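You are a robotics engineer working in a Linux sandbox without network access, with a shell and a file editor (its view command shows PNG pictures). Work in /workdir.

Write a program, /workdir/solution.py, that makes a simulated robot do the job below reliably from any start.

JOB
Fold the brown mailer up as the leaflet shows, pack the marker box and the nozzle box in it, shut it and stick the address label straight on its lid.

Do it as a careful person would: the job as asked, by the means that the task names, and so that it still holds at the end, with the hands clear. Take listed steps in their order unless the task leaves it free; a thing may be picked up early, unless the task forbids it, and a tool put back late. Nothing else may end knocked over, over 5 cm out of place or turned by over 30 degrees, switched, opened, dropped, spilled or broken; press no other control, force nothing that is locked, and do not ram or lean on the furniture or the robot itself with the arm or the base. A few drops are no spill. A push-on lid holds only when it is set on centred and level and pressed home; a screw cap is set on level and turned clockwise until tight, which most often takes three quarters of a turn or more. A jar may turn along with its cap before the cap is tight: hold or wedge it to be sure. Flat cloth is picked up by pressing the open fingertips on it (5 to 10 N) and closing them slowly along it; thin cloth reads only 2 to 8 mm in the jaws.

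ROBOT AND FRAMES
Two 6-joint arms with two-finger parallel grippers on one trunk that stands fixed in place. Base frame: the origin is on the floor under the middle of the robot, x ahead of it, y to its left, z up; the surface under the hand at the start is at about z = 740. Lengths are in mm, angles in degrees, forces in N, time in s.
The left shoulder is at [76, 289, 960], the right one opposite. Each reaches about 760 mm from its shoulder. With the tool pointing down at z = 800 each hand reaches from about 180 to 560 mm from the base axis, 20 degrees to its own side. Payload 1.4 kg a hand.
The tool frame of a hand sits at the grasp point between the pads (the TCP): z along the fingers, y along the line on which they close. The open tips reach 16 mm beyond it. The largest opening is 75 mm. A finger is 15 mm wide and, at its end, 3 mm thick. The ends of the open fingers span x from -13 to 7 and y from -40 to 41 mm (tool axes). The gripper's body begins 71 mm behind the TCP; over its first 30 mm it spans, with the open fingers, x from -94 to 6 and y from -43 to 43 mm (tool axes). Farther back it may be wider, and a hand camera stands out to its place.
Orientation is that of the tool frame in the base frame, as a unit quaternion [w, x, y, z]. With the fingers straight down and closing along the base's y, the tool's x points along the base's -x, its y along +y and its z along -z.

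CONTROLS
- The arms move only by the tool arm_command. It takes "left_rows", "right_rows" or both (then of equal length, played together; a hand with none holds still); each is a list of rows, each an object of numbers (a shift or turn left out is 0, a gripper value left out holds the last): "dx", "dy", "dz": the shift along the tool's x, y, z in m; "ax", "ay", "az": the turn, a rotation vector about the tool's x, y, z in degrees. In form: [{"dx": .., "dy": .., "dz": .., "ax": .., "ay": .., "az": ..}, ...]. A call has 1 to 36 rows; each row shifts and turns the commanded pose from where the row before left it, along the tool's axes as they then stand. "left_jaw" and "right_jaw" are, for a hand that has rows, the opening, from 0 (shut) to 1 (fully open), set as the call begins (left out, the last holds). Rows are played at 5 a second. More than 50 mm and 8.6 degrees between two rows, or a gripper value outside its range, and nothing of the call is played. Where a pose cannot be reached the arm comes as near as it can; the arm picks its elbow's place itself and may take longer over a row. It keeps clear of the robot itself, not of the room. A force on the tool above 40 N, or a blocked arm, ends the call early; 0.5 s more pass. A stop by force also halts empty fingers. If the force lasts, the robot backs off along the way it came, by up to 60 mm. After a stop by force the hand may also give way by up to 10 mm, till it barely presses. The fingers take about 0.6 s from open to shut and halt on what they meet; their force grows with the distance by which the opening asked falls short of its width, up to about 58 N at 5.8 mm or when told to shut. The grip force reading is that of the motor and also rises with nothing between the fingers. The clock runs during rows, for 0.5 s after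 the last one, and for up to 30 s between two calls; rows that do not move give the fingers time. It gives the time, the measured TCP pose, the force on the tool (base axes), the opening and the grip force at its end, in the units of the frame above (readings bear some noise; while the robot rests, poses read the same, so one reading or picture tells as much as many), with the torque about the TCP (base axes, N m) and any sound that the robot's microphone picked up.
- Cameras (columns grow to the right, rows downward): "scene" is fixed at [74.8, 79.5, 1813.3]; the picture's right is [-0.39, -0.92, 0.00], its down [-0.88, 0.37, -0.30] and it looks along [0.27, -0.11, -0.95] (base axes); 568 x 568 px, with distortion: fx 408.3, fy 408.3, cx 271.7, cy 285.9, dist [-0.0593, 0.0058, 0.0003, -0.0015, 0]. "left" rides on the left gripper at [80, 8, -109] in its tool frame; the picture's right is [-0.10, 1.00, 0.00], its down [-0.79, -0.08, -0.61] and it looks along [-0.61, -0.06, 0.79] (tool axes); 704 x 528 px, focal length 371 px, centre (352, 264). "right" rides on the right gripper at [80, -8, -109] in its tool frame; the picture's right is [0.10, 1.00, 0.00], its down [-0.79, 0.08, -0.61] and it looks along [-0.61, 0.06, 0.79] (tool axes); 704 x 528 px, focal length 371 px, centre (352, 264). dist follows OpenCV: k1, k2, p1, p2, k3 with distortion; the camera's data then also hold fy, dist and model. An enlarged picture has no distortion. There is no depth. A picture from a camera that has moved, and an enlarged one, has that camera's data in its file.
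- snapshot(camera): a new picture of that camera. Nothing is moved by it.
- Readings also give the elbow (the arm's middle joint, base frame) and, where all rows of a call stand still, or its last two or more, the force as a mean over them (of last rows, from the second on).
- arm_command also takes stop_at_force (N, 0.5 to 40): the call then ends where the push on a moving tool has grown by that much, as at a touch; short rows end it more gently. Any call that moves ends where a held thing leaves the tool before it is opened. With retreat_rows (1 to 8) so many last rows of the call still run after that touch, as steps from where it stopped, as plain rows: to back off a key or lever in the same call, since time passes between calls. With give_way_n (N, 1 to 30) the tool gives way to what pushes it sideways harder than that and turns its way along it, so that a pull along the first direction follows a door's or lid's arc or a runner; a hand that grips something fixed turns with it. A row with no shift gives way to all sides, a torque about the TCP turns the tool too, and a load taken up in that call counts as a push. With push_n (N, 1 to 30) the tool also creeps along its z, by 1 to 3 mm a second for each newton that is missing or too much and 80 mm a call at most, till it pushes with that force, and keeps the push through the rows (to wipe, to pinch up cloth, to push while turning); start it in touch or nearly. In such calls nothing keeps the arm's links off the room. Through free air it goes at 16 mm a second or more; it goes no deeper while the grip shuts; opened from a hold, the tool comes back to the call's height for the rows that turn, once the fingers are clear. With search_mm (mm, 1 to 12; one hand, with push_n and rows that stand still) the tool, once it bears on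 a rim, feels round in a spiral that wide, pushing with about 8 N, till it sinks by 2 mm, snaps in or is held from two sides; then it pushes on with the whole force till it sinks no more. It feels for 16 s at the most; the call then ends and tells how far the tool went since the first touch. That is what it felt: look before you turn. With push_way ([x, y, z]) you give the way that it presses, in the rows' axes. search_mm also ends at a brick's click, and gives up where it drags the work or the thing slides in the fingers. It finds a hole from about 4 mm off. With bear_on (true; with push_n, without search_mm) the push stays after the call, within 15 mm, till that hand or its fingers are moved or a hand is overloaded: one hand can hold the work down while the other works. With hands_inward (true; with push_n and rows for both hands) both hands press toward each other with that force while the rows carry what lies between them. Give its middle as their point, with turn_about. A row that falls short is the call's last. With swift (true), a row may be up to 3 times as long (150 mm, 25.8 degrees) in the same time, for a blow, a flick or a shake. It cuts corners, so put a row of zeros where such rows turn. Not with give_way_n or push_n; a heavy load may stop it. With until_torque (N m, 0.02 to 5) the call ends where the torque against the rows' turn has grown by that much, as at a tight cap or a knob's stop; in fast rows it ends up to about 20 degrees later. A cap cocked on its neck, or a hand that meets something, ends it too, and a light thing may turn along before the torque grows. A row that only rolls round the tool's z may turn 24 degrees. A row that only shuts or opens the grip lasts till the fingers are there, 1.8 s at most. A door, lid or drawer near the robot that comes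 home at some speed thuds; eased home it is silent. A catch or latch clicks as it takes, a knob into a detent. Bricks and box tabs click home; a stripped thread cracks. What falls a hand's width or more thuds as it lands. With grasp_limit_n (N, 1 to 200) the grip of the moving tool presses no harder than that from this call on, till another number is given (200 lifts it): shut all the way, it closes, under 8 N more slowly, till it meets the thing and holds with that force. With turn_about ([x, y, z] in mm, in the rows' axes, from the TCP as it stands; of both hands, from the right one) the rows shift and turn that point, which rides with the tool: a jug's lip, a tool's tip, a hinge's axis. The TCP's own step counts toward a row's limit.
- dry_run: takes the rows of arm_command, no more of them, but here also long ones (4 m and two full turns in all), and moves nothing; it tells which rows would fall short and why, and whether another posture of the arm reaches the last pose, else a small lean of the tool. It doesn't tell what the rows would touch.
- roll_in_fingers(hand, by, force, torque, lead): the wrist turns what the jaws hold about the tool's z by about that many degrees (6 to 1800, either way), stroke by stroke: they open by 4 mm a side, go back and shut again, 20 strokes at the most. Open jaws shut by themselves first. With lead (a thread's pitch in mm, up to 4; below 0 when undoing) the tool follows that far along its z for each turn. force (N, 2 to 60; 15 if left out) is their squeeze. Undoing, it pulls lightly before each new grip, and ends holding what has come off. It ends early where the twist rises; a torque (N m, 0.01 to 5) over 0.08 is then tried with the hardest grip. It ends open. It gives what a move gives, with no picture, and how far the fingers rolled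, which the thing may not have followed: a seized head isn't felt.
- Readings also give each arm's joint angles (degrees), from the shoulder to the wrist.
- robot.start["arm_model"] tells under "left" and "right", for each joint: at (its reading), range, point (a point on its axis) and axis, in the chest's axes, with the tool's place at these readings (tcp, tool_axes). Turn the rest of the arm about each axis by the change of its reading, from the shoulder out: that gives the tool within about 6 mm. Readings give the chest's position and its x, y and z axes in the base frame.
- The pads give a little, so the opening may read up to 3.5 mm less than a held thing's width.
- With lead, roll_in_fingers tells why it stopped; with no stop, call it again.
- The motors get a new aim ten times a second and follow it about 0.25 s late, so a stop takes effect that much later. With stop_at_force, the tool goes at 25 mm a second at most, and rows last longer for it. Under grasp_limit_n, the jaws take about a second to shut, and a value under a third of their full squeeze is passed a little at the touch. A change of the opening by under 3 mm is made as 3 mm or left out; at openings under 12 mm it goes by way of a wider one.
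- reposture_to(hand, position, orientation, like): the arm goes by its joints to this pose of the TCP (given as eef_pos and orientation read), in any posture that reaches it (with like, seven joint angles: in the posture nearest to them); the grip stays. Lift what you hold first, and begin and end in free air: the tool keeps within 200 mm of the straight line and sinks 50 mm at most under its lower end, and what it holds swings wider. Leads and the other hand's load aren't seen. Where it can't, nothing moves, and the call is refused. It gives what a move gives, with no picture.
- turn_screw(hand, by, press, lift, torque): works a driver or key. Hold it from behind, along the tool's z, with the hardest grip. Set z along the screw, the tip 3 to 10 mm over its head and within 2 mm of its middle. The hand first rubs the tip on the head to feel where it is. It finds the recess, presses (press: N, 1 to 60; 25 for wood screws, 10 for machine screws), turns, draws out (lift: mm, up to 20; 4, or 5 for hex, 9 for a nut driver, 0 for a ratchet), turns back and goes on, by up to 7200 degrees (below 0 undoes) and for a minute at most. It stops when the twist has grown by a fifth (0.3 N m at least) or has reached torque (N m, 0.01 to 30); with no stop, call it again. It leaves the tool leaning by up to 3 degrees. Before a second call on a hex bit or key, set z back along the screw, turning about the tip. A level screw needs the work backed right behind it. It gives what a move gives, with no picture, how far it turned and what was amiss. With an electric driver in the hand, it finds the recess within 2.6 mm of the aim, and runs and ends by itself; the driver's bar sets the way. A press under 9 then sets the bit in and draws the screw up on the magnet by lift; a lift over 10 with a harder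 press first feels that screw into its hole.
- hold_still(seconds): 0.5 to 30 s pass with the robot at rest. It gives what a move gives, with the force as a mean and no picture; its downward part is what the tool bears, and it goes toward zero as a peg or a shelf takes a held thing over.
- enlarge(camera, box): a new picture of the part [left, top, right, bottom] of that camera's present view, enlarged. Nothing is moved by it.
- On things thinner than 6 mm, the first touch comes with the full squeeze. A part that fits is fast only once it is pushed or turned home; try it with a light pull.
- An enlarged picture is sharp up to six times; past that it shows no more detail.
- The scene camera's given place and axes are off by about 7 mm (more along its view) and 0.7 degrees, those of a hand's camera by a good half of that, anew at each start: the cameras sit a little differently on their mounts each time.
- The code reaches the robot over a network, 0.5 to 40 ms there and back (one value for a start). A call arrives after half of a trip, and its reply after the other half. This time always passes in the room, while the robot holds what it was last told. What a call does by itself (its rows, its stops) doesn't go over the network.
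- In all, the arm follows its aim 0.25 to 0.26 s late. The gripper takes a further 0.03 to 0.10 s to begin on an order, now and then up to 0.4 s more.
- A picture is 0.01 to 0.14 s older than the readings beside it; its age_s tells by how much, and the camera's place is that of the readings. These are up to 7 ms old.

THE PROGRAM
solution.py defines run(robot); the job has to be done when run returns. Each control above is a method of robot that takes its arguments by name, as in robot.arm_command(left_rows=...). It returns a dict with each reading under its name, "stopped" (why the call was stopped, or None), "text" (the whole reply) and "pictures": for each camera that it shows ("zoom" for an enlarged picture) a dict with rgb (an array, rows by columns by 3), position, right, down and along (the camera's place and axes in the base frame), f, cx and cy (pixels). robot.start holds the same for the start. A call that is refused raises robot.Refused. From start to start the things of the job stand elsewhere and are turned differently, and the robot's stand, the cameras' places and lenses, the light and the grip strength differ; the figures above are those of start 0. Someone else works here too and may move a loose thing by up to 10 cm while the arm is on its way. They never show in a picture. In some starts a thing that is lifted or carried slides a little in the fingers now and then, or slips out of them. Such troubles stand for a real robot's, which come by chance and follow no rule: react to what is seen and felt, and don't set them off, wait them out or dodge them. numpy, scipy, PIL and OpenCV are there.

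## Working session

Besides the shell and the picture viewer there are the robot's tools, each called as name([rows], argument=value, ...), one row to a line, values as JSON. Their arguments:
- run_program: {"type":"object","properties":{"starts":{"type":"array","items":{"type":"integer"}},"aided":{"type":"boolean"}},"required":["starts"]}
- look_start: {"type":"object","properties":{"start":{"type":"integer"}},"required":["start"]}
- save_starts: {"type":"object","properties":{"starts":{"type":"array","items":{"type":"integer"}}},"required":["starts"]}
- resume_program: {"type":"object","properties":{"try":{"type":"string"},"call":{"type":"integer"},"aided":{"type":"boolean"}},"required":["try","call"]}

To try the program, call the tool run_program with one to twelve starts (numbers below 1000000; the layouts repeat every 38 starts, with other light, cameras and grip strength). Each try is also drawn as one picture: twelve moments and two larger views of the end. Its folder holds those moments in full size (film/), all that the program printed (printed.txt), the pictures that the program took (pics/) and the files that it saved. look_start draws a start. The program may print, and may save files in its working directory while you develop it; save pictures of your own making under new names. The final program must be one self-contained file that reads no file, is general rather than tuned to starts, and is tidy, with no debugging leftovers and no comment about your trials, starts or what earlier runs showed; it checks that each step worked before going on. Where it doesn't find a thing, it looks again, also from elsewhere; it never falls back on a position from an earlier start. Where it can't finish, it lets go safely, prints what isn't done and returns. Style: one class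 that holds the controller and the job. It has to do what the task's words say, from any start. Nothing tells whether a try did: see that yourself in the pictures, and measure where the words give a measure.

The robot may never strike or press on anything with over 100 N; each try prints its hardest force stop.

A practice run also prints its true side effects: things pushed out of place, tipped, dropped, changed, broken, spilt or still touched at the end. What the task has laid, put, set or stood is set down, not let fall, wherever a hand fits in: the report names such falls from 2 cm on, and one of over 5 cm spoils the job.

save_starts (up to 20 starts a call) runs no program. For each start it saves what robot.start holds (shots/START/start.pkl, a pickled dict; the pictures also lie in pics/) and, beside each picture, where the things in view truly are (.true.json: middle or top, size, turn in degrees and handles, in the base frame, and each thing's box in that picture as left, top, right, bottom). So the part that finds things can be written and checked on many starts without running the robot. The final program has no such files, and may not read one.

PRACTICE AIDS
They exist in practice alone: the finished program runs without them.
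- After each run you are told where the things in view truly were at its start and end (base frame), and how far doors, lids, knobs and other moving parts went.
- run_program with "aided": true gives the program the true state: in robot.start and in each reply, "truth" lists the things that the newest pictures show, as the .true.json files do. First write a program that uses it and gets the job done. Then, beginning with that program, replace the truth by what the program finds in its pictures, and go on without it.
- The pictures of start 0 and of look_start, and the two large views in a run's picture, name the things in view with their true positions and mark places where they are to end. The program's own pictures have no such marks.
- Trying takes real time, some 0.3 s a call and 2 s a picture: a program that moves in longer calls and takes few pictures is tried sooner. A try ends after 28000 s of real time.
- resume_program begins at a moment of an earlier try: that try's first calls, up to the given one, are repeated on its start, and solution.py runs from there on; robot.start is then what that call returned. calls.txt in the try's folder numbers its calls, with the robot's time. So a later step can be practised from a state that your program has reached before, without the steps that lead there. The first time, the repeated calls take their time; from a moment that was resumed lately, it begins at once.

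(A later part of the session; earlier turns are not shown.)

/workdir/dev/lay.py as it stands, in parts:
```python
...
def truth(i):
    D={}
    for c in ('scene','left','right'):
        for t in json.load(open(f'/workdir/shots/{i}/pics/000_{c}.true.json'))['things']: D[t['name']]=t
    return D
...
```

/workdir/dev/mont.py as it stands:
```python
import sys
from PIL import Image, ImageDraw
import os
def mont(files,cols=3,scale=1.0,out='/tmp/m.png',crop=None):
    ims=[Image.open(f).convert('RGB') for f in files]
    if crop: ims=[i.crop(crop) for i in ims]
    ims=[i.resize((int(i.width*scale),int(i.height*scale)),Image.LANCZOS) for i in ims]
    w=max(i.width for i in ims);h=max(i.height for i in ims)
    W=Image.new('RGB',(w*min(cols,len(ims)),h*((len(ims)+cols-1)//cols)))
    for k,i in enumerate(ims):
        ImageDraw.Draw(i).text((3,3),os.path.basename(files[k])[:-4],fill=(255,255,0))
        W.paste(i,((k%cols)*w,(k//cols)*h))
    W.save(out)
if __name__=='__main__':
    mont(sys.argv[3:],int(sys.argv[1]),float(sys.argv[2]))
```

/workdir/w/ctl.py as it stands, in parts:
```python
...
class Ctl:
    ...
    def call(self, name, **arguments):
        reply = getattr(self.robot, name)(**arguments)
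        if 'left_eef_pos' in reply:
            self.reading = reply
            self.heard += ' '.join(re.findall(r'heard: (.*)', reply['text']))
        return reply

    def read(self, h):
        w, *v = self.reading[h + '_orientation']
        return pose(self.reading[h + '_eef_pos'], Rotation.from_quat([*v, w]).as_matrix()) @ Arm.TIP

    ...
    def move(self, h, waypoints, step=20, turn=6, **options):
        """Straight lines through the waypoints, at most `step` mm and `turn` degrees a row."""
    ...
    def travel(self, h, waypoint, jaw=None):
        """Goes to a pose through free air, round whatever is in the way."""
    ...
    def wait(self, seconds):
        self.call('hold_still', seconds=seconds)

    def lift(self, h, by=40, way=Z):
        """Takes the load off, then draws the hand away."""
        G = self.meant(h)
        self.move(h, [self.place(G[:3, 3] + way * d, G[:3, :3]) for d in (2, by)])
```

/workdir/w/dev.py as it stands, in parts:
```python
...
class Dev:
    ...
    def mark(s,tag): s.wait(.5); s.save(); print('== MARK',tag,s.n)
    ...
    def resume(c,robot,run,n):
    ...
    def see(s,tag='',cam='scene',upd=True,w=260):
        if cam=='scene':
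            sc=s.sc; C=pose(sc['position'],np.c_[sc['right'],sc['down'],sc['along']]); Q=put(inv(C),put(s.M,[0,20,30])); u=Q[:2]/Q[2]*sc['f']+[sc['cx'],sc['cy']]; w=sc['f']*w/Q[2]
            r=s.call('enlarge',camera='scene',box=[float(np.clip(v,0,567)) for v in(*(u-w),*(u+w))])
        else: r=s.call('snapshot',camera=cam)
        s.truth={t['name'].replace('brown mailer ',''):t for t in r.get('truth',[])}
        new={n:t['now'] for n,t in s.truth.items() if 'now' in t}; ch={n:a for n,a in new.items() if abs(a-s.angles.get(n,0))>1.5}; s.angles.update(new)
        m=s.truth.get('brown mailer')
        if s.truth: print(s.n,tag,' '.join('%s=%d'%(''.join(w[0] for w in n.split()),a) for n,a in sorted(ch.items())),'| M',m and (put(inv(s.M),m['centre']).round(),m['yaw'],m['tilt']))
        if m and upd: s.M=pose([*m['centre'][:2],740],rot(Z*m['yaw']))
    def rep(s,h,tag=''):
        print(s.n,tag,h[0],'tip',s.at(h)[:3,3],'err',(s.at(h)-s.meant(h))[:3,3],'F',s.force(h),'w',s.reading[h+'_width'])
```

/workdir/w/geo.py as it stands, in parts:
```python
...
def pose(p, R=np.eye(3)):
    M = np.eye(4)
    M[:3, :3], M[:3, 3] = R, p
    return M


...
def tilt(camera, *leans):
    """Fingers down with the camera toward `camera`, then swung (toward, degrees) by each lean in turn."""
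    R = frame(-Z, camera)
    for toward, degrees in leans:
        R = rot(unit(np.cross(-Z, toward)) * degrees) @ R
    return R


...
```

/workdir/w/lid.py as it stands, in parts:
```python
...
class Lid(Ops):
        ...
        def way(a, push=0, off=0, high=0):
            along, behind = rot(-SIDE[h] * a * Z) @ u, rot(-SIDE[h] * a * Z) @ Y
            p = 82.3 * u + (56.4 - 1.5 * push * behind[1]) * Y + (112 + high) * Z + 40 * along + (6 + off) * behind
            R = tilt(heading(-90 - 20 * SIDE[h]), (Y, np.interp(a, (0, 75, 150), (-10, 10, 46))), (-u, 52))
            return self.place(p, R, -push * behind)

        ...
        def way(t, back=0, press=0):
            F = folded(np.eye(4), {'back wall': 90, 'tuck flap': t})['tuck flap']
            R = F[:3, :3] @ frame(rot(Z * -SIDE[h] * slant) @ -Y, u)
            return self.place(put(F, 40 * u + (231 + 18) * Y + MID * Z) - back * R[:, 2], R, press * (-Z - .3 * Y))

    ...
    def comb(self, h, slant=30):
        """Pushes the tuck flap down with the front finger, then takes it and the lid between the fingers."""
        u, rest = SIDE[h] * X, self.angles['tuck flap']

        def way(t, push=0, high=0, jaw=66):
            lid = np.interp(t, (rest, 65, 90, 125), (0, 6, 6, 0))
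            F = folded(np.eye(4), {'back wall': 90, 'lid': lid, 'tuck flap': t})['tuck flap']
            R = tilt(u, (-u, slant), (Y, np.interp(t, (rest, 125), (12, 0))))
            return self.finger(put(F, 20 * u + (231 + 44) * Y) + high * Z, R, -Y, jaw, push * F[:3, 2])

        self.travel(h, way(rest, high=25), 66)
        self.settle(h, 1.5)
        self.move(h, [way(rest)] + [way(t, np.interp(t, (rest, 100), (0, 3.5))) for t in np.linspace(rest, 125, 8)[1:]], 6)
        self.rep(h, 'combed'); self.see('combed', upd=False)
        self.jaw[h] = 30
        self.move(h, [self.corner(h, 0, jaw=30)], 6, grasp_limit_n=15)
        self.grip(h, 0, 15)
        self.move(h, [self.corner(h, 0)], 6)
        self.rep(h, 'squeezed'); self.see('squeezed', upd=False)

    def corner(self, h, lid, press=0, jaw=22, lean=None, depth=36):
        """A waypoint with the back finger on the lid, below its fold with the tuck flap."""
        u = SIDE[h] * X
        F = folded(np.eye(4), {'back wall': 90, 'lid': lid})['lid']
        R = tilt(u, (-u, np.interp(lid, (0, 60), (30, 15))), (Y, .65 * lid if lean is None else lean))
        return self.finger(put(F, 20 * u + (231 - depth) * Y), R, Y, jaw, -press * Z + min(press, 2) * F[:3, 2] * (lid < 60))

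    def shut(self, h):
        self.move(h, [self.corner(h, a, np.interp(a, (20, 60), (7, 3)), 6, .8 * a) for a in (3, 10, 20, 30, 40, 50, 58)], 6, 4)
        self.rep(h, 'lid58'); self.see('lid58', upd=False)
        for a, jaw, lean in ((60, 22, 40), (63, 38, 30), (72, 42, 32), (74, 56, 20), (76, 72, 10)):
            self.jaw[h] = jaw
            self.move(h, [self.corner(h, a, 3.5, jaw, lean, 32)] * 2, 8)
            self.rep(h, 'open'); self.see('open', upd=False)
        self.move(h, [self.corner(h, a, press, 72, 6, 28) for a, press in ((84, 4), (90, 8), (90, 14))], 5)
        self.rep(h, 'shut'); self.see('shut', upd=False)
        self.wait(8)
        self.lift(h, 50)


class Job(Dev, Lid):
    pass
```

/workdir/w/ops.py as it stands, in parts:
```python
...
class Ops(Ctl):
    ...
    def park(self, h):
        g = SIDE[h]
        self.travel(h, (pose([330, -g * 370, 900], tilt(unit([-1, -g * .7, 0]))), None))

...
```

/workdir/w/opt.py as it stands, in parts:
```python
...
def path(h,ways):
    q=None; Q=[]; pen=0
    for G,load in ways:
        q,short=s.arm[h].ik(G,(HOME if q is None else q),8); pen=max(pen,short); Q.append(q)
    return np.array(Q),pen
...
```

resume_program(try="050_start35", call=504, aided=true)

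```text
start 35: the program ran to its end; ended at 918 s after 22 calls; force stops 0; side effects: none; picture: runs/051_start35/film.png
truly, at the start (base frame, mm): brown mailer middle [408.0, -31.0, 741.0], turned -90.0 degrees; marker box middle [412.0, 330.0, 758.0], turned 32.0 degrees; brown mailer inside top [412.0, -31.0, 743.0], turned -90.0 degrees; nozzle box middle [483.0, 375.0, 758.0], turned 32.0 degrees; address label middle [463.0, -379.0, 815.0], turned -95.0 degrees; brown mailer right front ear middle [321.0, -147.0, 741.0], turned to -0.0 degrees (shut 90.0, open 0.0); brown mailer front wall middle [319.0, -32.0, 741.0], turned to 0.0 degrees (shut 90.0, open 0.0); brown mailer right outer wall middle [408.0, -157.0, 741.0], turned to -0.0 degrees (shut 90.0, open 0.0); brown mailer right wall top middle [409.0, -193.0, 741.0], turned to 0.0 degrees (shut 90.0, open 0.0); brown mailer right inner wall middle [409.0, -228.0, 741.0], turned to 0.0 degrees (shut 90.0, open 0.0); brown mailer left front ear middle [320.0, 83.0, 741.0], turned to -0.0 degrees (shut 90.0, open 0.0); brown mailer left wall top middle [407.0, 131.0, 741.0], turned to 0.0 degrees (shut 90.0, open 0.0); brown mailer left inner wall middle [407.0, 166.0, 741.0], turned to 0.0 degrees (shut 90.0, open 0.0); brown mailer left outer wall middle [407.0, 95.0, 741.0], turned to -0.0 degrees (shut 90.0, open 0.0); brown mailer right back ear middle [496.0, -146.0, 741.0], turned to 0.0 degrees (shut 90.0, open 0.0); brown mailer back wall middle [497.0, -31.0, 741.0], turned to -0.0 degrees (shut 90.0, open 0.0)
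truly, at the end (base frame, mm): brown mailer middle [351.0, 11.0, 741.0], turned -91.0 degrees; marker box middle [352.0, 19.0, 753.0], turned -1.0 degrees; nozzle box middle [350.0, 21.0, 773.0], turned -1.0 degrees; address label middle [463.0, -379.0, 815.0], turned -95.0 degrees; web order board middle [452.0, 344.0, 744.0], turned 32.0 degrees; label feeder middle [504.0, -382.0, 777.0], turned -95.0 degrees; brown mailer left wall top middle [352.0, 101.0, 807.0], turned to 85.2 degrees (shut 90.0, open 0.0); brown mailer left lid wing middle [347.0, 92.0, 810.0], turned to 93.5 degrees (shut 90.0, open 0.0); brown mailer left outer wall middle [352.0, 105.0, 774.0], turned to 89.6 degrees (shut 90.0, open 0.0); brown mailer left inner wall middle [352.0, 98.0, 775.0], turned to 94.2 degrees (shut 90.0, open 0.0); brown mailer right wall top middle [350.0, -79.0, 807.0], turned to 88.2 degrees (shut 90.0, open 0.0); brown mailer right lid wing middle [345.0, -71.0, 810.0], turned to 88.5 degrees (shut 90.0, open 0.0); brown mailer right outer wall middle [350.0, -82.0, 774.0], turned to 89.6 degrees (shut 90.0, open 0.0); brown mailer right inner wall middle [350.0, -75.0, 775.0], turned to 91.1 degrees (shut 90.0, open 0.0); brown mailer right back ear middle [381.0, -79.0, 772.0], turned to 89.5 degrees (shut 90.0, open 0.0); web order leaflet middle [695.0, 320.0, 873.0], turned -90.0 degrees
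truly, parts that move: brown mailer right front ear turns from 90 (shut) to 0 (open) degrees: -0 at the start, -0 to -0 on the way, -0 at the end; brown mailer front wall turns from 90 (shut) to 0 (open) degrees: 0 at the start, 0 to 89.6 on the way, 89.4 at the end; brown mailer right outer wall turns from 90 (shut) to 0 (open) degrees: -0 at the start, -0 to 89.6 on the way, 89.6 at the end; brown mailer right wall top turns from 90 (shut) to 0 (open) degrees: 0 at the start, 0 to 88.6 on the way, 88.2 at the end; brown mailer right inner wall turns from 90 (shut) to 0 (open) degrees: 0 at the start, 0 to 91.1 on the way, 91.1 at the end; brown mailer left front ear turns from 90 (shut) to 0 (open) degrees: -0 at the start, -0 to -0 on the way, -0 at the end; brown mailer left wall top turns from 90 (shut) to 0 (open) degrees: 0 at the start, 0 to 85.7 on the way, 85.2 at the end; brown mailer left inner wall turns from 90 (shut) to 0 (open) degrees: 0 at the start, 0 to 94.2 on the way, 94.2 at the end
505  tf=172 | M (array([-1., -8.,  1.]), -86.0, 0)
506 lid58 r tip [ 17.3 -11.9 108.8] err [-2.7 -4.7  4.3] F [-0.5 -1.6  7.8] w 6.4
507 lid58 l=53 | M (array([0., 0., 1.]), -87.0, 0)
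508 open r tip [ 19.6 -22.  101.2] err [-0.4 -3.6  1.8] F [ 0.1 -0.2  1.7] w 20.2
509 open l=57 tf=149 | M (array([ 2., -4.,  1.]), -87.0, 0)
510 open r tip [ 20.4 -33.4  90.6] err [ 0.4 -4.9 -2.8] F [ 0.1 -0.3  3.7] w 36.5
511 open l=63 tf=121 | M (array([ 2., -6.,  1.]), -88.0, 0)
512 open r tip [ 19.2 -39.7  78.9] err [-0.8 -5.  -1.8] F [-0.8  1.3  3.7] w 41.8
513 open l=71 tf=112 | M (array([ 2., -6.,  1.]), -88.0, 0)
514 open r tip [ 20.9 -47.1  78.8] err [ 0.9 -3.  -0.8] F [ 2.2 -0.9  2.2] w 55.9
515 open tf=103 | M (array([  3., -12.,   1.]), -89.0, 0)
516 open r tip [ 21.6 -53.4  80.1] err [ 1.6  0.5 -0.3] F [ 1.3 -0.1  2.8] w 72.0
517 open  | M (array([  4., -13.,   1.]), -89.0, 0)
518 shut r tip [ 24.1 -68.6  59.2] err [ 4.1 -7.7 -5. ] F [-0.8  0.9 14.8] w 72.1
519 shut l=91 | M (array([  6., -18.,   1.]), -91.0, 0)
523   | M (array([  6., -18.,   1.]), -91.0, 0)
525   | M (array([0., 0., 1.]), -91.0, 0)
== MARK shut 526
```

```bash
cd /workdir; python dev/mont.py 3 0.7 $(ls runs/051_start35/pics/*zoom.png | tail -6); ls runs/051_start35/film; tail -3 runs/051_start35/calls.txt 2>/dev/null | cut -c1-300; ls runs/051_start35
```

```text
00_676s.png
01_714s.png
02_714s.png
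03_753s.png
04_753s.png
05_795s.png
06_795s.png
07_838s.png
08_838s.png
09_883s.png
10_883s.png
11_918s.png
524 917.0 s hold_still
525 917.0 s enlarge
526 918.1 s hold_still
calls.txt
film
film.png
pics
printed.txt
solution.py
st
```

View /tmp/m.png

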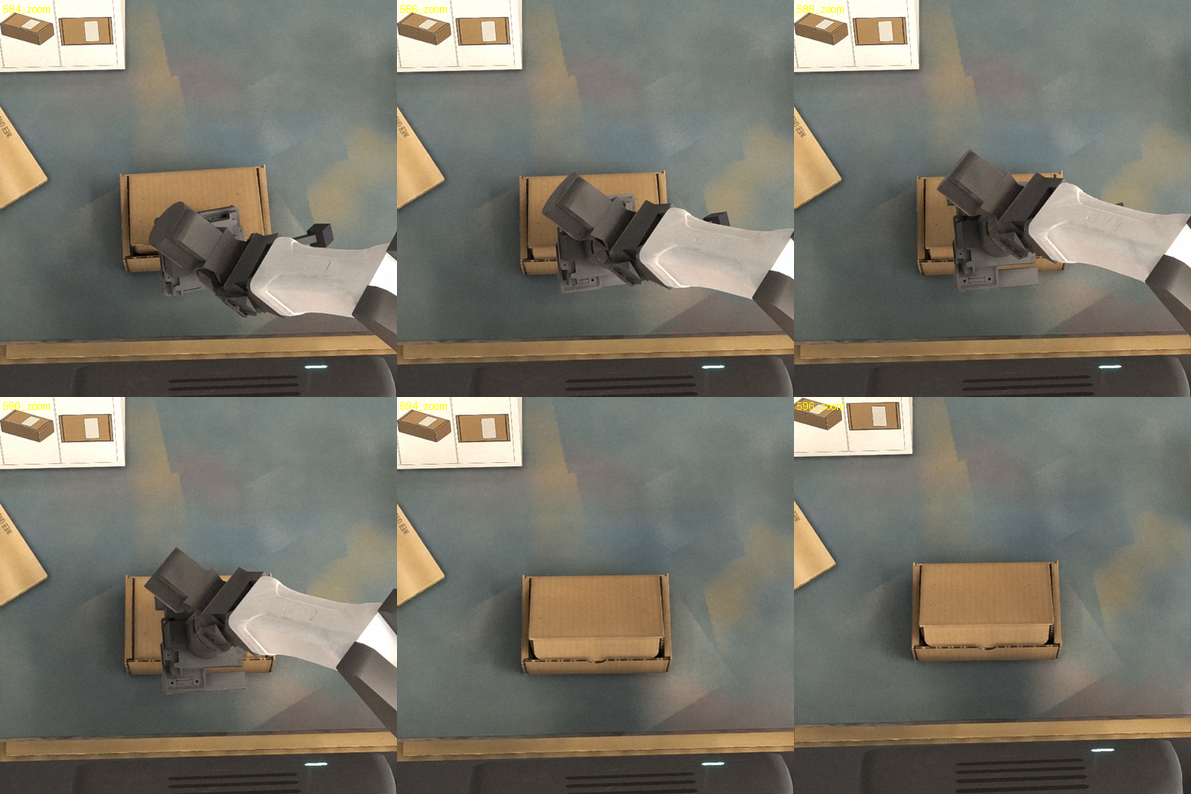

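```bash
cd /workdir
python - <<'E'
s=open('w/lid.py').read()
a=s.index("        self.move(h, [way(rest)] + [way(t, np.interp"); b=s.index('    def corner')
s=s[:a]+'''        self.move(h, [way(rest)] + [way(t, np.interp(t, (rest, 100), (0, 3.5))) for t in np.linspace(rest, 100, 6)[1:]], 6)
        self.rep(h, 'combed'); self.see('combed', upd=False)
        self.jaw[h] = 52
        self.move(h, [self.corner(h, 0, 0, 52, -15)] * 2, 6, grasp_limit_n=200)
        self.rep(h, 'squeezed'); self.see('squeezed', upd=False)

'''+s[b:]
a=s.index('    def shut'); b=s.index('class Job')
s=s[:a]+'''    def shut(self, h):
        self.move(h, [self.corner(h, a, np.interp(a, (20, 60), (6, 3)), 52, .8 * a - 15) for a in (3, 10, 20, 30, 40, 50)], 8, 5)
        self.rep(h, 'lid50'); self.see('lid50', upd=False)
        for a, jaw, lean in ((54, 40, 26), (72, 40, 32), (76, 72, 10)):
            self.jaw[h] = jaw
            self.move(h, [self.corner(h, a, 3.5, jaw, lean, 32)], 10)
            self.rep(h, 'open'); self.see('open', upd=False)
        self.move(h, [self.corner(h, a, press, 72, 6, 28) for a, press in ((84, 4), (90, 8), (90, 14))], 5)
        self.rep(h, 'shut'); self.see('shut', upd=False)
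        self.wait(8)
        self.lift(h, 50)


'''+s[b:]
open('w/lid.py','w').write(s)
s=open('w/dev.py').read()
s=s.replace("        m=s.truth.get('brown mailer')\n","        m=s.truth.get('brown mailer')\n        if 'lid' not in new and 'left lid wing' in new: print('   wing z',s.truth['left lid wing']['centre'][2])\n")
open('w/dev.py','w').write(s)
E
cat > solution.py <<'E'
import sys; sys.path.insert(0,'/workdir/w')
from lid import *
def run(robot):
    s=Job.resume(robot,'050_start35',495); s.see()
    s.comb('right')
    s.shut('right'); s.see(); s.angles.update({'lid':90,'tuck flap':90}); s.park('right'); s.see(); s.wait(10); s.see(); s.mark('shut')
E
python w/stub.py 35
```

```text
   500 right comb 99 {'tuck flap': 5}
   502 right shut 110 {'tuck flap': -9}
== MARK shut 519
end 0.6s
```

resume_program(try="050_start35", call=495, aided=true)

```text
start 35: the program ran to its end; ended at 907 s after 26 calls; force stops 0; side effects: none; picture: runs/052_start35/film.png
truly, at the start (base frame, mm): brown mailer middle [408.0, -31.0, 741.0], turned -90.0 degrees; marker box middle [412.0, 330.0, 758.0], turned 32.0 degrees; brown mailer inside top [412.0, -31.0, 743.0], turned -90.0 degrees; nozzle box middle [483.0, 375.0, 758.0], turned 32.0 degrees; address label middle [463.0, -379.0, 815.0], turned -95.0 degrees; brown mailer right front ear middle [321.0, -147.0, 741.0], turned to -0.0 degrees (shut 90.0, open 0.0); brown mailer front wall middle [319.0, -32.0, 741.0], turned to 0.0 degrees (shut 90.0, open 0.0); brown mailer right outer wall middle [408.0, -157.0, 741.0], turned to -0.0 degrees (shut 90.0, open 0.0); brown mailer right wall top middle [409.0, -193.0, 741.0], turned to 0.0 degrees (shut 90.0, open 0.0); brown mailer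 right inner wall middle [409.0, -228.0, 741.0], turned to 0.0 degrees (shut 90.0, open 0.0); brown mailer left front ear middle [320.0, 83.0, 741.0], turned to -0.0 degrees (shut 90.0, open 0.0); brown mailer left wall top middle [407.0, 131.0, 741.0], turned to 0.0 degrees (shut 90.0, open 0.0); brown mailer left inner wall middle [407.0, 166.0, 741.0], turned to 0.0 degrees (shut 90.0, open 0.0); brown mailer left outer wall middle [407.0, 95.0, 741.0], turned to -0.0 degrees (shut 90.0, open 0.0); brown mailer right back ear middle [496.0, -146.0, 741.0], turned to 0.0 degrees (shut 90.0, open 0.0); brown mailer back wall middle [497.0, -31.0, 741.0], turned to -0.0 degrees (shut 90.0, open 0.0)
truly, at the end (base frame, mm): brown mailer middle [374.0, 12.0, 741.0], turned -88.0 degrees; marker box middle [371.0, 19.0, 753.0], turned 2.0 degrees; nozzle box middle [369.0, 21.0, 773.0], turned 1.0 degrees; address label middle [463.0, -379.0, 815.0], turned -95.0 degrees; web order board middle [452.0, 344.0, 744.0], turned 32.0 degrees; label feeder middle [504.0, -382.0, 777.0], turned -95.0 degrees; brown mailer left wall top middle [370.0, 102.0, 807.0], turned to 85.2 degrees (shut 90.0, open 0.0); brown mailer left lid wing middle [367.0, 92.0, 818.0], turned to 93.5 degrees (shut 90.0, open 0.0); brown mailer left outer wall middle [370.0, 105.0, 774.0], turned to 89.6 degrees (shut 90.0, open 0.0); brown mailer left inner wall middle [370.0, 98.0, 775.0], turned to 94.1 degrees (shut 90.0, open 0.0); brown mailer right wall top middle [378.0, -78.0, 807.0], turned to 88.3 degrees (shut 90.0, open 0.0); brown mailer right lid wing middle [374.0, -71.0, 817.0], turned to 88.3 degrees (shut 90.0, open 0.0); brown mailer right outer wall middle [378.0, -81.0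, 774.0], turned to 89.6 degrees (shut 90.0, open 0.0); brown mailer right inner wall middle [378.0, -74.0, 775.0], turned to 91.1 degrees (shut 90.0, open 0.0); brown mailer right back ear middle [409.0, -77.0, 772.0], turned to 89.5 degrees (shut 90.0, open 0.0); brown mailer tuck flap middle [310.0, 9.0, 862.0], turned to 46.4 degrees (shut 90.0, open 0.0)
truly, parts that move: brown mailer right front ear turns from 90 (shut) to 0 (open) degrees: -0 at the start, -0 to -0 on the way, -0 at the end; brown mailer front wall turns from 90 (shut) to 0 (open) degrees: 0 at the start, 0 to 91.2 on the way, 91 at the end; brown mailer right outer wall turns from 90 (shut) to 0 (open) degrees: -0 at the start, -0 to 89.6 on the way, 89.6 at the end; brown mailer right wall top turns from 90 (shut) to 0 (open) degrees: 0 at the start, 0 to 88.6 on the way, 88.3 at the end; brown mailer right inner wall turns from 90 (shut) to 0 (open) degrees: 0 at the start, 0 to 91.1 on the way, 91.1 at the end; brown mailer left front ear turns from 90 (shut) to 0 (open) degrees: -0 at the start, -0 to -0 on the way, -0 at the end; brown mailer left wall top turns from 90 (shut) to 0 (open) degrees: 0 at the start, 0 to 85.7 on the way, 85.2 at the end; brown mailer left inner wall turns from 90 (shut) to 0 (open) degrees: 0 at the start, 0 to 94.1 on the way, 94.1 at the end
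496   | M (array([0., 0., 1.]), -87.0, 0)
500 combed r tip [ 22.8  32.2 168.7] err [ 2.8 -6.   0.6] F [ 1.8 -3.5  3.3] w 66.3
501 combed l=9 tf=92 | M (array([0., 0., 1.]), -87.0, 0)
502 squeezed r tip [ 22.5  24.5 156.6] err [ 2.5 -8.2  9.9] F [ 2.1 -4.2  2.3] w 52.5
503 squeezed tf=96 | M (array([0., 0., 1.]), -87.0, 0)
504 lid50 r tip [ 30.6 -49.8  84.5] err [ 10.6 -27.2 -19.4] F [-3.9  1.4  2.7] w 52.0
505 lid50 l=71 tf=68 | M (array([ 6., -3.,  1.]), -87.0, 0)
506 open r tip [ 30.5 -51.   84.9] err [ 10.5 -27.6 -19.5] F [-0.7  0.9  0.2] w 39.9
507 open l=74 | M (array([ 6., -2.,  1.]), -88.0, 0)
508 open r tip [ 29.8 -52.   67.1] err [  9.8 -18.2 -14.1] F [ 0.5 -0.1  2.7] w 39.9
509 open l=83 tf=62 | M (array([ 6., -0.,  1.]), -87.0, 0)
510 open r tip [ 28.  -58.8  74.6] err [ 8.  -4.9 -5.8] F [ 2.9 -0.7  1.2] w 72.1
511 open l=79 tf=53 | M (array([ 5., -1.,  1.]), -88.0, 0)
512 shut r tip [ 27.8 -66.8  64. ] err [ 7.8 -5.9 -0.1] F [ 1.5 -0.1 16.4] w 72.1
513 shut l=86 tf=36 | M (array([ 4., -3.,  1.]), -88.0, 0)
516  l=58 tf=44 | M (array([ 4., -3.,  1.]), -88.0, 0)
   wing z 818.0
518   | M (array([ 1., -0.,  1.]), -88.0, 0)
   wing z 818.0
520   | M (array([0., 0., 1.]), -88.0, 0)
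== MARK shut 521
```

```bash
cd /workdir; python - <<'E'
s=open('w/lid.py').read()
a=s.index("        self.move(h, [way(rest)] + [way(t, np.interp"); b=s.index('    def corner')
s=s[:a]+'''        self.move(h, [way(rest)] + [way(t, np.interp(t, (rest, 100), (0, 3.5))) for t in np.linspace(rest, 115, 7)[1:]], 8)
        self.rep(h, 'combed'); self.see('combed', upd=False)
        self.jaw[h] = 38
        self.move(h, [self.corner(h, 0, 4, 38, -8)], 6, grasp_limit_n=200)
        self.rep(h, 'squeezed'); self.see('squeezed', upd=False)

'''+s[b:]
s=s.replace("-press * Z + min(press, 2) * F[:3, 2] * (lid < 60))","-press * Z + np.interp(lid, (0, 15, 25), (0, 1.5, 0)) * F[:3, 2])")
a=s.index('    def shut'); b=s.index('class Job')
s=s[:a]+'''    def shut(self, h):
        self.move(h, [self.corner(h, a, np.interp(a, (15, 30, 50), (5, 3, 2)), 38, .65 * a - 8) for a in (8, 16, 25, 36, 48, 60, 70)], 15, 8)
        self.rep(h, 'lid70'); self.see('lid70', upd=False)
        for a, jaw, lean in ((73, 72, 10),):
            self.jaw[h] = jaw
            self.move(h, [self.corner(h, a, 3, jaw, lean, 32)], 15, 8)
            self.rep(h, 'open'); self.see('open', upd=False)
        self.move(h, [self.corner(h, a, press, 72, 6, 28) for a, press in ((84, 4), (90, 8), (90, 14))], 5)
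        self.rep(h, 'shut'); self.see('shut', upd=False)
        self.wait(8)
        self.lift(h, 50)


'''+s[b:]
open('w/lid.py','w').write(s)
E
python w/stub.py 35
```

```text
   500 right comb 99 {'tuck flap': -3}
   502 right shut 110 {'tuck flap': -9}
== MARK shut 515
end 0.4s
```

resume_program(try="050_start35", call=495, aided=true)

```text
start 35: the program ran to its end; ended at 906 s after 24 calls; force stops 0; side effects: none; picture: runs/053_start35/film.png
truly, at the start (base frame, mm): brown mailer middle [408.0, -31.0, 741.0], turned -90.0 degrees; marker box middle [412.0, 330.0, 758.0], turned 32.0 degrees; brown mailer inside top [412.0, -31.0, 743.0], turned -90.0 degrees; nozzle box middle [483.0, 375.0, 758.0], turned 32.0 degrees; address label middle [463.0, -379.0, 815.0], turned -95.0 degrees; brown mailer right front ear middle [321.0, -147.0, 741.0], turned to -0.0 degrees (shut 90.0, open 0.0); brown mailer front wall middle [319.0, -32.0, 741.0], turned to 0.0 degrees (shut 90.0, open 0.0); brown mailer right outer wall middle [408.0, -157.0, 741.0], turned to -0.0 degrees (shut 90.0, open 0.0); brown mailer right wall top middle [409.0, -193.0, 741.0], turned to 0.0 degrees (shut 90.0, open 0.0); brown mailer right inner wall middle [409.0, -228.0, 741.0], turned to 0.0 degrees (shut 90.0, open 0.0); brown mailer left front ear middle [320.0, 83.0, 741.0], turned to -0.0 degrees (shut 90.0, open 0.0); brown mailer left wall top middle [407.0, 131.0, 741.0], turned to 0.0 degrees (shut 90.0, open 0.0); brown mailer left inner wall middle [407.0, 166.0, 741.0], turned to 0.0 degrees (shut 90.0, open 0.0); brown mailer left outer wall middle [407.0, 95.0, 741.0], turned to -0.0 degrees (shut 90.0, open 0.0); brown mailer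 right back ear middle [496.0, -146.0, 741.0], turned to 0.0 degrees (shut 90.0, open 0.0); brown mailer back wall middle [497.0, -31.0, 741.0], turned to -0.0 degrees (shut 90.0, open 0.0)
truly, at the end (base frame, mm): brown mailer middle [397.0, -265.0, 741.0], turned -120.0 degrees; marker box middle [403.0, -262.0, 753.0], turned -28.0 degrees; brown mailer inside top [400.0, -267.0, 743.0], turned -120.0 degrees; nozzle box middle [402.0, -259.0, 773.0], turned -28.0 degrees; address label middle [463.0, -379.0, 815.0], turned -95.0 degrees; brown mailer right lid wing middle [367.0, -345.0, 849.0], turned to 87.2 degrees (shut 90.0, open 0.0); brown mailer right wall top middle [351.0, -343.0, 807.0], turned to 88.1 degrees (shut 90.0, open 0.0); brown mailer tuck flap middle [386.0, -259.0, 909.0], turned to 68.1 degrees (shut 90.0, open 0.0); brown mailer lid middle [429.0, -284.0, 858.0], turned to 21.7 degrees (shut 90.0, open 0.0); brown mailer right outer wall middle [349.0, -346.0, 774.0], turned to 89.6 degrees (shut 90.0, open 0.0); brown mailer right inner wall middle [353.0, -340.0, 775.0], turned to 91.3 degrees (shut 90.0, open 0.0); brown mailer front wall middle [348.0, -237.0, 774.0], turned to 89.4 degrees (shut 90.0, open 0.0); brown mailer back wall middle [446.0, -294.0, 774.0], turned to 89.6 degrees (shut 90.0, open 0.0); web order board middle [452.0, 344.0, 744.0], turned 32.0 degrees; brown mailer left lid wing middle [450.0, -203.0, 849.0], turned to 93.2 degrees (shut 90.0, open 0.0); label feeder middle [504.0, -382.0, 777.0], turned -95.0 degrees
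truly, parts that move: brown mailer right front ear turns from 90 (shut) to 0 (open) degrees: -0 at the start, -0 to -0 on the way, -0 at the end; brown mailer front wall turns from 90 (shut) to 0 (open) degrees: 0 at the start, 0 to 89.6 on the way, 89.4 at the end; brown mailer right outer wall turns from 90 (shut) to 0 (open) degrees: -0 at the start, -0 to 89.6 on the way, 89.6 at the end; brown mailer right wall top turns from 90 (shut) to 0 (open) degrees: 0 at the start, 0 to 88.3 on the way, 88.1 at the end; brown mailer right inner wall turns from 90 (shut) to 0 (open) degrees: 0 at the start, 0 to 91.3 on the way, 91.3 at the end; brown mailer left front ear turns from 90 (shut) to 0 (open) degrees: -0 at the start, -0 to -0 on the way, -0 at the end; brown mailer left wall top turns from 90 (shut) to 0 (open) degrees: 0 at the start, 0 to 85.3 on the way, 85.1 at the end; brown mailer left inner wall turns from 90 (shut) to 0 (open) degrees: 0 at the start, 0 to 94.3 on the way, 94.3 at the end
496   | M (array([0., 0., 1.]), -87.0, 0)
499 combed r tip [ 23.1  44.7 158. ] err [ 3.1 -1.5 -0.2] F [ 3.  -5.8  2.8] w 66.4
500 combed l=5 tf=114 | M (array([0., 0., 1.]), -87.0, 0)
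501 squeezed r tip [ 22.8  31.6 142. ] err [ 2.8 -7.4 -0.7] F [ 1.2 -2.9  3.2] w 38.0
502 squeezed tf=128 | M (array([0., 0., 1.]), -87.0, 0)
503 lid70 r tip [ 19.8 -29.3  87.9] err [-0.2 -2.1  6.5] F [-0.5 -0.4  5. ] w 38.4
504 lid70 l=61 | M (array([ 3., -7.,  1.]), -88.0, 0)
505 open r tip [ 17.7 -28.4 104.5] err [-2.3 24.4 20.2] F [ 2.4 -0.9  8.1] w 72.8
506 open l=34 tf=77 | M (array([  0., -10.,   1.]), -88.0, 0)
507 shut r tip [ 18.4 -22.   85.9] err [-1.6 38.9 21.7] F [ 2.9  2.4 17.4] w 73.6
508 shut tf=95 | M (array([ -1., -10.,   1.]), -88.0, 0)
  >> 510 stopped in row 7 (right hand): the held thing left the tool; the commanded pose is now the measured one
513  l=20 tf=89 | M (array([  7., -60.,   1.]), -88.0, 0)
516  l=21 tf=68 | M (array([275.,  70.,   1.]), -120.0, 0)
518   | M (array([0., 0., 1.]), -120.0, 0)
== MARK shut 519
```

```bash
cd /workdir; python - <<'E'
s=open('w/lid.py').read()
s=s.replace("for a, jaw, lean in ((73, 72, 10),):","for a, jaw, lean in ((74, 42, 32), (76, 50, 24), (78, 60, 16), (80, 72, 10)):")
s=s.replace("self.move(h, [self.corner(h, a, 3, jaw, lean, 32)], 15, 8)","self.move(h, [self.corner(h, a, 3.5, jaw, lean, 32)], 15, 8)")
s=s.replace("((84, 4), (90, 8), (90, 14))], 5)","((86, 4), (90, 8), (90, 14))], 5)")
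open('w/lid.py','w').write(s)
E
sed -i "s/s.angles.update({'lid':90,'tuck flap':90}); s.park('right'); s.see(); s.wait/s.wait/" solution.py; python w/stub.py 35
```

```text
   500 right comb 99 {'tuck flap': -3}
   502 right shut 110 {'tuck flap': -9}
== MARK shut 519
end 0.4s
```

resume_program(try="050_start35", call=495, aided=true)

```text
start 35: the program ran to its end; ended at 903 s after 25 calls; force stops 0; side effects: none; picture: runs/054_start35/film.png
truly, at the start (base frame, mm): brown mailer middle [408.0, -31.0, 741.0], turned -90.0 degrees; marker box middle [412.0, 330.0, 758.0], turned 32.0 degrees; brown mailer inside top [412.0, -31.0, 743.0], turned -90.0 degrees; nozzle box middle [483.0, 375.0, 758.0], turned 32.0 degrees; address label middle [463.0, -379.0, 815.0], turned -95.0 degrees; brown mailer right front ear middle [321.0, -147.0, 741.0], turned to -0.0 degrees (shut 90.0, open 0.0); brown mailer front wall middle [319.0, -32.0, 741.0], turned to 0.0 degrees (shut 90.0, open 0.0); brown mailer right outer wall middle [408.0, -157.0, 741.0], turned to -0.0 degrees (shut 90.0, open 0.0); brown mailer right wall top middle [409.0, -193.0, 741.0], turned to 0.0 degrees (shut 90.0, open 0.0); brown mailer right inner wall middle [409.0, -228.0, 741.0], turned to 0.0 degrees (shut 90.0, open 0.0); brown mailer left front ear middle [320.0, 83.0, 741.0], turned to -0.0 degrees (shut 90.0, open 0.0); brown mailer left wall top middle [407.0, 131.0, 741.0], turned to 0.0 degrees (shut 90.0, open 0.0); brown mailer left inner wall middle [407.0, 166.0, 741.0], turned to 0.0 degrees (shut 90.0, open 0.0); brown mailer left outer wall middle [407.0, 95.0, 741.0], turned to -0.0 degrees (shut 90.0, open 0.0); brown mailer right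 back ear middle [496.0, -146.0, 741.0], turned to 0.0 degrees (shut 90.0, open 0.0); brown mailer back wall middle [497.0, -31.0, 741.0], turned to -0.0 degrees (shut 90.0, open 0.0)
truly, at the end (base frame, mm): brown mailer middle [352.0, 10.0, 741.0], turned -91.0 degrees; marker box middle [353.0, 18.0, 753.0], turned -1.0 degrees; nozzle box middle [350.0, 20.0, 773.0], turned -2.0 degrees; address label middle [463.0, -379.0, 815.0], turned -95.0 degrees; brown mailer lid middle [353.0, 10.0, 804.0], turned to 91.3 degrees (shut 90.0, open 0.0); brown mailer right wall top middle [350.0, -81.0, 807.0], turned to 88.1 degrees (shut 90.0, open 0.0); brown mailer front wall middle [295.0, 11.0, 774.0], turned to 89.2 degrees (shut 90.0, open 0.0); brown mailer tuck flap middle [298.0, 11.0, 773.0], turned to 88.4 degrees (shut 90.0, open 0.0); brown mailer right lid wing middle [352.0, -73.0, 780.0], turned to 89.1 degrees (shut 90.0, open 0.0); brown mailer right inner wall middle [350.0, -77.0, 775.0], turned to 91.2 degrees (shut 90.0, open 0.0); brown mailer right outer wall middle [350.0, -84.0, 774.0], turned to 89.6 degrees (shut 90.0, open 0.0); brown mailer back wall middle [408.0, 8.0, 774.0], turned to 91.2 degrees (shut 90.0, open 0.0); brown mailer left wall top middle [354.0, 100.0, 807.0], turned to 85.0 degrees (shut 90.0, open 0.0); brown mailer left lid wing middle [355.0, 90.0, 780.0], turned to 93.6 degrees (shut 90.0, open 0.0); brown mailer left inner wall middle [354.0, 96.0, 775.0], turned to 94.3 degrees (shut 90.0, open 0.0); brown mailer left outer wall middle [354.0, 103.0, 774.0], turned to 89.6 degrees (shut 90.0, open 0.0)
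truly, parts that move: brown mailer right front ear turns from 90 (shut) to 0 (open) degrees: -0 at the start, -0 to -0 on the way, -0 at the end; brown mailer front wall turns from 90 (shut) to 0 (open) degrees: 0 at the start, 0 to 89.6 on the way, 89.2 at the end; brown mailer right outer wall turns from 90 (shut) to 0 (open) degrees: -0 at the start, -0 to 89.6 on the way, 89.6 at the end; brown mailer right wall top turns from 90 (shut) to 0 (open) degrees: 0 at the start, 0 to 88.3 on the way, 88.1 at the end; brown mailer right inner wall turns from 90 (shut) to 0 (open) degrees: 0 at the start, 0 to 91.2 on the way, 91.2 at the end; brown mailer left front ear turns from 90 (shut) to 0 (open) degrees: -0 at the start, -0 to 89.5 on the way, 89.5 at the end; brown mailer left wall top turns from 90 (shut) to 0 (open) degrees: 0 at the start, 0 to 85.3 on the way, 85 at the end; brown mailer left inner wall turns from 90 (shut) to 0 (open) degrees: 0 at the start, 0 to 94.3 on the way, 94.3 at the end
496   | M (array([0., 0., 1.]), -87.0, 0)
499 combed r tip [ 22.9  44.6 159. ] err [ 2.9 -1.6  0.8] F [ 1.3 -2.5  4. ] w 66.4
500 combed l=5 tf=113 | M (array([0., 0., 1.]), -87.0, 0)
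501 squeezed r tip [ 23.   32.2 142.2] err [ 3.  -6.8 -0.5] F [ 2.2 -4.6  3.5] w 39.0
502 squeezed tf=127 | M (array([0., 0., 1.]), -87.0, 0)
503 lid70 r tip [ 20.3 -27.3  90. ] err [ 0.3 -0.1  8.6] F [ 0.2 -1.6  6.1] w 36.7
504 lid70 l=58 tf=133 | M (array([ 3., -8.,  1.]), -87.0, 0)
505 open r tip [ 21.  -37.2  77.9] err [ 0.9 -1.6 -0.2] F [ 0.4 -0.4  4. ] w 42.4
506 open l=69 tf=119 | M (array([  2., -10.,   1.]), -88.0, 0)
507 open r tip [ 20.9 -42.5  76.1] err [ 0.9 -1.2 -0.3] F [-0.   1.6  3.7] w 49.9
508 open l=71 tf=104 | M (array([  2., -12.,   1.]), -88.0, 0)
509 open r tip [ 20.5 -46.5  77.8] err [0.5 1.5 2.1] F [ 1.7 -0.3  3.5] w 60.3
510 open l=69 | M (array([  3., -15.,   1.]), -89.0, 0)
511 open r tip [ 21.3 -55.1  74.3] err [ 1.3  0.  -0.8] F [1.9 0.1 1.5] w 72.4
512 open l=74 tf=101 | M (array([  4., -18.,   1.]), -90.0, 0)
513 shut r tip [ 24.7 -69.1  59.7] err [ 4.7 -8.2 -4.4] F [-0.7  2.1 14.3] w 72.4
514 shut l=91 tf=88 | M (array([  6., -25.,   1.]), -91.0, 0)
517   | M (array([  6., -25.,   1.]), -91.0, 0)
519   | M (array([0., 0., 1.]), -91.0, 0)
== MARK shut 520
```

```bash
cd /workdir
cat > solution.py <<'E'
import sys; sys.path.insert(0,'/workdir/w')
from lid import *
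CAM=pose([80,-8,-125],np.c_[[.1,1,0],[-.79,.08,-.61],[-.61,.06,.79]])
def run(robot):
    s=Job.resume(robot,'054_start35',520); s.see(); s.angles.update({'lid':90,'tuck flap':90})
    L=pose([463,-379,815],rot(Z*-95)); h='right'; M=s.M
    for p,R in (([0,-95,20],tilt(X,(Y,55))),([25,-75,45],tilt(-Y,(Y,20))),([-70,-70,-10],tilt(-X,(X,35),(Y,35))),([-30,-110,-25],tilt(-Y,(Y,25)))):
        try:
            s.travel(h,(L@pose(p,R),None),75); r=s.call('snapshot',camera=h); print([t for t in r['truth'] if 'label' in t['name']])
        except Trouble as e: print(e)
    s.call('enlarge',camera='scene',box=[400,220,490,310])
E
python w/stub.py 35
```

```text
the right hand cannot reach [ 368. -371.  835.]
[]
the right hand cannot reach [ 399. -303.  805.]
[]
end 0.3s
```

```bash
cd /workdir; python - <<'E'
s=open('solution.py').read()
s=s.replace("(([0,-95,20],tilt(X,(Y,55))),([25,-75,45],tilt(-Y,(Y,20))),([-70,-70,-10],tilt(-X,(X,35),(Y,35))),([-30,-110,-25],tilt(-Y,(Y,25))))",
"(([0,-75,30],tilt(X,(Y,40))),([0,-60,40],tilt(-Y,(Y,10))),([30,-85,-35],tilt(-Y,(Y,25))),([90,-40,-30],tilt(X,(-X,25),(Y,10))))")
open('solution.py','w').write(s)
E
python w/stub.py 35
```

```text
[]
[]
[]
the right hand cannot reach [ 415. -465.  785.]
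end 0.4s
```

resume_program(try="054_start35", call=520, aided=true)

```text
start 35: the program ran to its end; ended at 912 s after 8 calls; force stops 0; side effects: none; picture: runs/055_start35/film.png
truly, at the start (base frame, mm): brown mailer middle [408.0, -31.0, 741.0], turned -90.0 degrees; marker box middle [412.0, 330.0, 758.0], turned 32.0 degrees; brown mailer inside top [412.0, -31.0, 743.0], turned -90.0 degrees; nozzle box middle [483.0, 375.0, 758.0], turned 32.0 degrees; address label middle [463.0, -379.0, 815.0], turned -95.0 degrees; brown mailer right front ear middle [321.0, -147.0, 741.0], turned to -0.0 degrees (shut 90.0, open 0.0); brown mailer front wall middle [319.0, -32.0, 741.0], turned to 0.0 degrees (shut 90.0, open 0.0); brown mailer right outer wall middle [408.0, -157.0, 741.0], turned to -0.0 degrees (shut 90.0, open 0.0); brown mailer right wall top middle [409.0, -193.0, 741.0], turned to 0.0 degrees (shut 90.0, open 0.0); brown mailer right inner wall middle [409.0, -228.0, 741.0], turned to 0.0 degrees (shut 90.0, open 0.0); brown mailer left front ear middle [320.0, 83.0, 741.0], turned to -0.0 degrees (shut 90.0, open 0.0); brown mailer left wall top middle [407.0, 131.0, 741.0], turned to 0.0 degrees (shut 90.0, open 0.0); brown mailer left inner wall middle [407.0, 166.0, 741.0], turned to 0.0 degrees (shut 90.0, open 0.0); brown mailer left outer wall middle [407.0, 95.0, 741.0], turned to -0.0 degrees (shut 90.0, open 0.0); brown mailer right back ear middle [496.0, -146.0, 741.0], turned to 0.0 degrees (shut 90.0, open 0.0); brown mailer back wall middle [497.0, -31.0, 741.0], turned to -0.0 degrees (shut 90.0, open 0.0)
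truly, at the end (base frame, mm): brown mailer middle [352.0, 10.0, 741.0], turned -91.0 degrees; marker box middle [353.0, 18.0, 753.0], turned -1.0 degrees; nozzle box middle [350.0, 20.0, 773.0], turned -2.0 degrees; address label middle [463.0, -379.0, 815.0], turned -95.0 degrees; label feeder middle [504.0, -382.0, 777.0], turned -95.0 degrees; web order board middle [452.0, 344.0, 744.0], turned 32.0 degrees; brown mailer left wall top middle [354.0, 100.0, 807.0], turned to 85.0 degrees (shut 90.0, open 0.0); brown mailer left outer wall middle [354.0, 103.0, 774.0], turned to 89.6 degrees (shut 90.0, open 0.0); brown mailer left inner wall middle [354.0, 96.0, 775.0], turned to 94.3 degrees (shut 90.0, open 0.0); brown mailer left lid wing middle [355.0, 90.0, 780.0], turned to 93.6 degrees (shut 90.0, open 0.0); brown mailer right outer wall middle [350.0, -84.0, 774.0], turned to 89.6 degrees (shut 90.0, open 0.0); brown mailer right wall top middle [350.0, -81.0, 807.0], turned to 88.1 degrees (shut 90.0, open 0.0); brown mailer right inner wall middle [350.0, -77.0, 775.0], turned to 91.2 degrees (shut 90.0, open 0.0); brown mailer right lid wing middle [352.0, -73.0, 780.0], turned to 89.1 degrees (shut 90.0, open 0.0); web order leaflet middle [695.0, 320.0, 873.0], turned -90.0 degrees; brown mailer lid middle [353.0, 10.0, 804.0], turned to 91.3 degrees (shut 90.0, open 0.0)
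truly, parts that move: brown mailer right front ear turns from 90 (shut) to 0 (open) degrees: -0 at the start, -0 to -0 on the way, -0 at the end; brown mailer front wall turns from 90 (shut) to 0 (open) degrees: 0 at the start, 0 to 89.6 on the way, 89.2 at the end; brown mailer right outer wall turns from 90 (shut) to 0 (open) degrees: -0 at the start, -0 to 89.6 on the way, 89.6 at the end; brown mailer right wall top turns from 90 (shut) to 0 (open) degrees: 0 at the start, 0 to 88.3 on the way, 88.1 at the end; brown mailer right inner wall turns from 90 (shut) to 0 (open) degrees: 0 at the start, 0 to 91.2 on the way, 91.2 at the end; brown mailer left front ear turns from 90 (shut) to 0 (open) degrees: -0 at the start, -0 to 89.5 on the way, 89.5 at the end; brown mailer left wall top turns from 90 (shut) to 0 (open) degrees: 0 at the start, 0 to 85.3 on the way, 85 at the end; brown mailer left inner wall turns from 90 (shut) to 0 (open) degrees: 0 at the start, 0 to 94.3 on the way, 94.3 at the end
521   | M (array([0., 0., 1.]), -91.0, 0)
[{'name': 'address label', 'centre': [463.0, -379.0, 815.0], 'size': [50.0, 85.0, 0.0], 'yaw': -95.0, 'tilt': 0, 'foot_top_z': [814.0, 816.0]}, {'name': 'label feeder', 'centre': [504.0, -382.0, 777.0], 'size': [120.0, 118.0, 75.0], 'yaw': -95.0, 'tilt': 0, 'foot_top_z': [740.0, 815.0]}]
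[{'name': 'address label', 'centre': [463.0, -379.0, 815.0], 'size': [50.0, 85.0, 0.0], 'yaw': -95.0, 'tilt': 0, 'foot_top_z': [814.0, 816.0]}, {'name': 'label feeder', 'centre': [504.0, -382.0, 777.0], 'size': [120.0, 118.0, 75.0], 'yaw': -95.0, 'tilt': 0, 'foot_top_z': [740.0, 815.0]}]
[{'name': 'address label', 'centre': [463.0, -379.0, 815.0], 'size': [50.0, 85.0, 0.0], 'yaw': -95.0, 'tilt': 0, 'foot_top_z': [814.0, 816.0]}, {'name': 'label feeder', 'centre': [504.0, -382.0, 777.0], 'size': [120.0, 118.0, 75.0], 'yaw': -95.0, 'tilt': 0, 'foot_top_z': [740.0, 815.0]}]
the right hand cannot reach [ 415. -465.  785.]
```

```bash
cd /workdir; python dev/mont.py 2 0.9 $(ls runs/055_start35/pics/*.png | tail -4)
```

```text
(no output)
```

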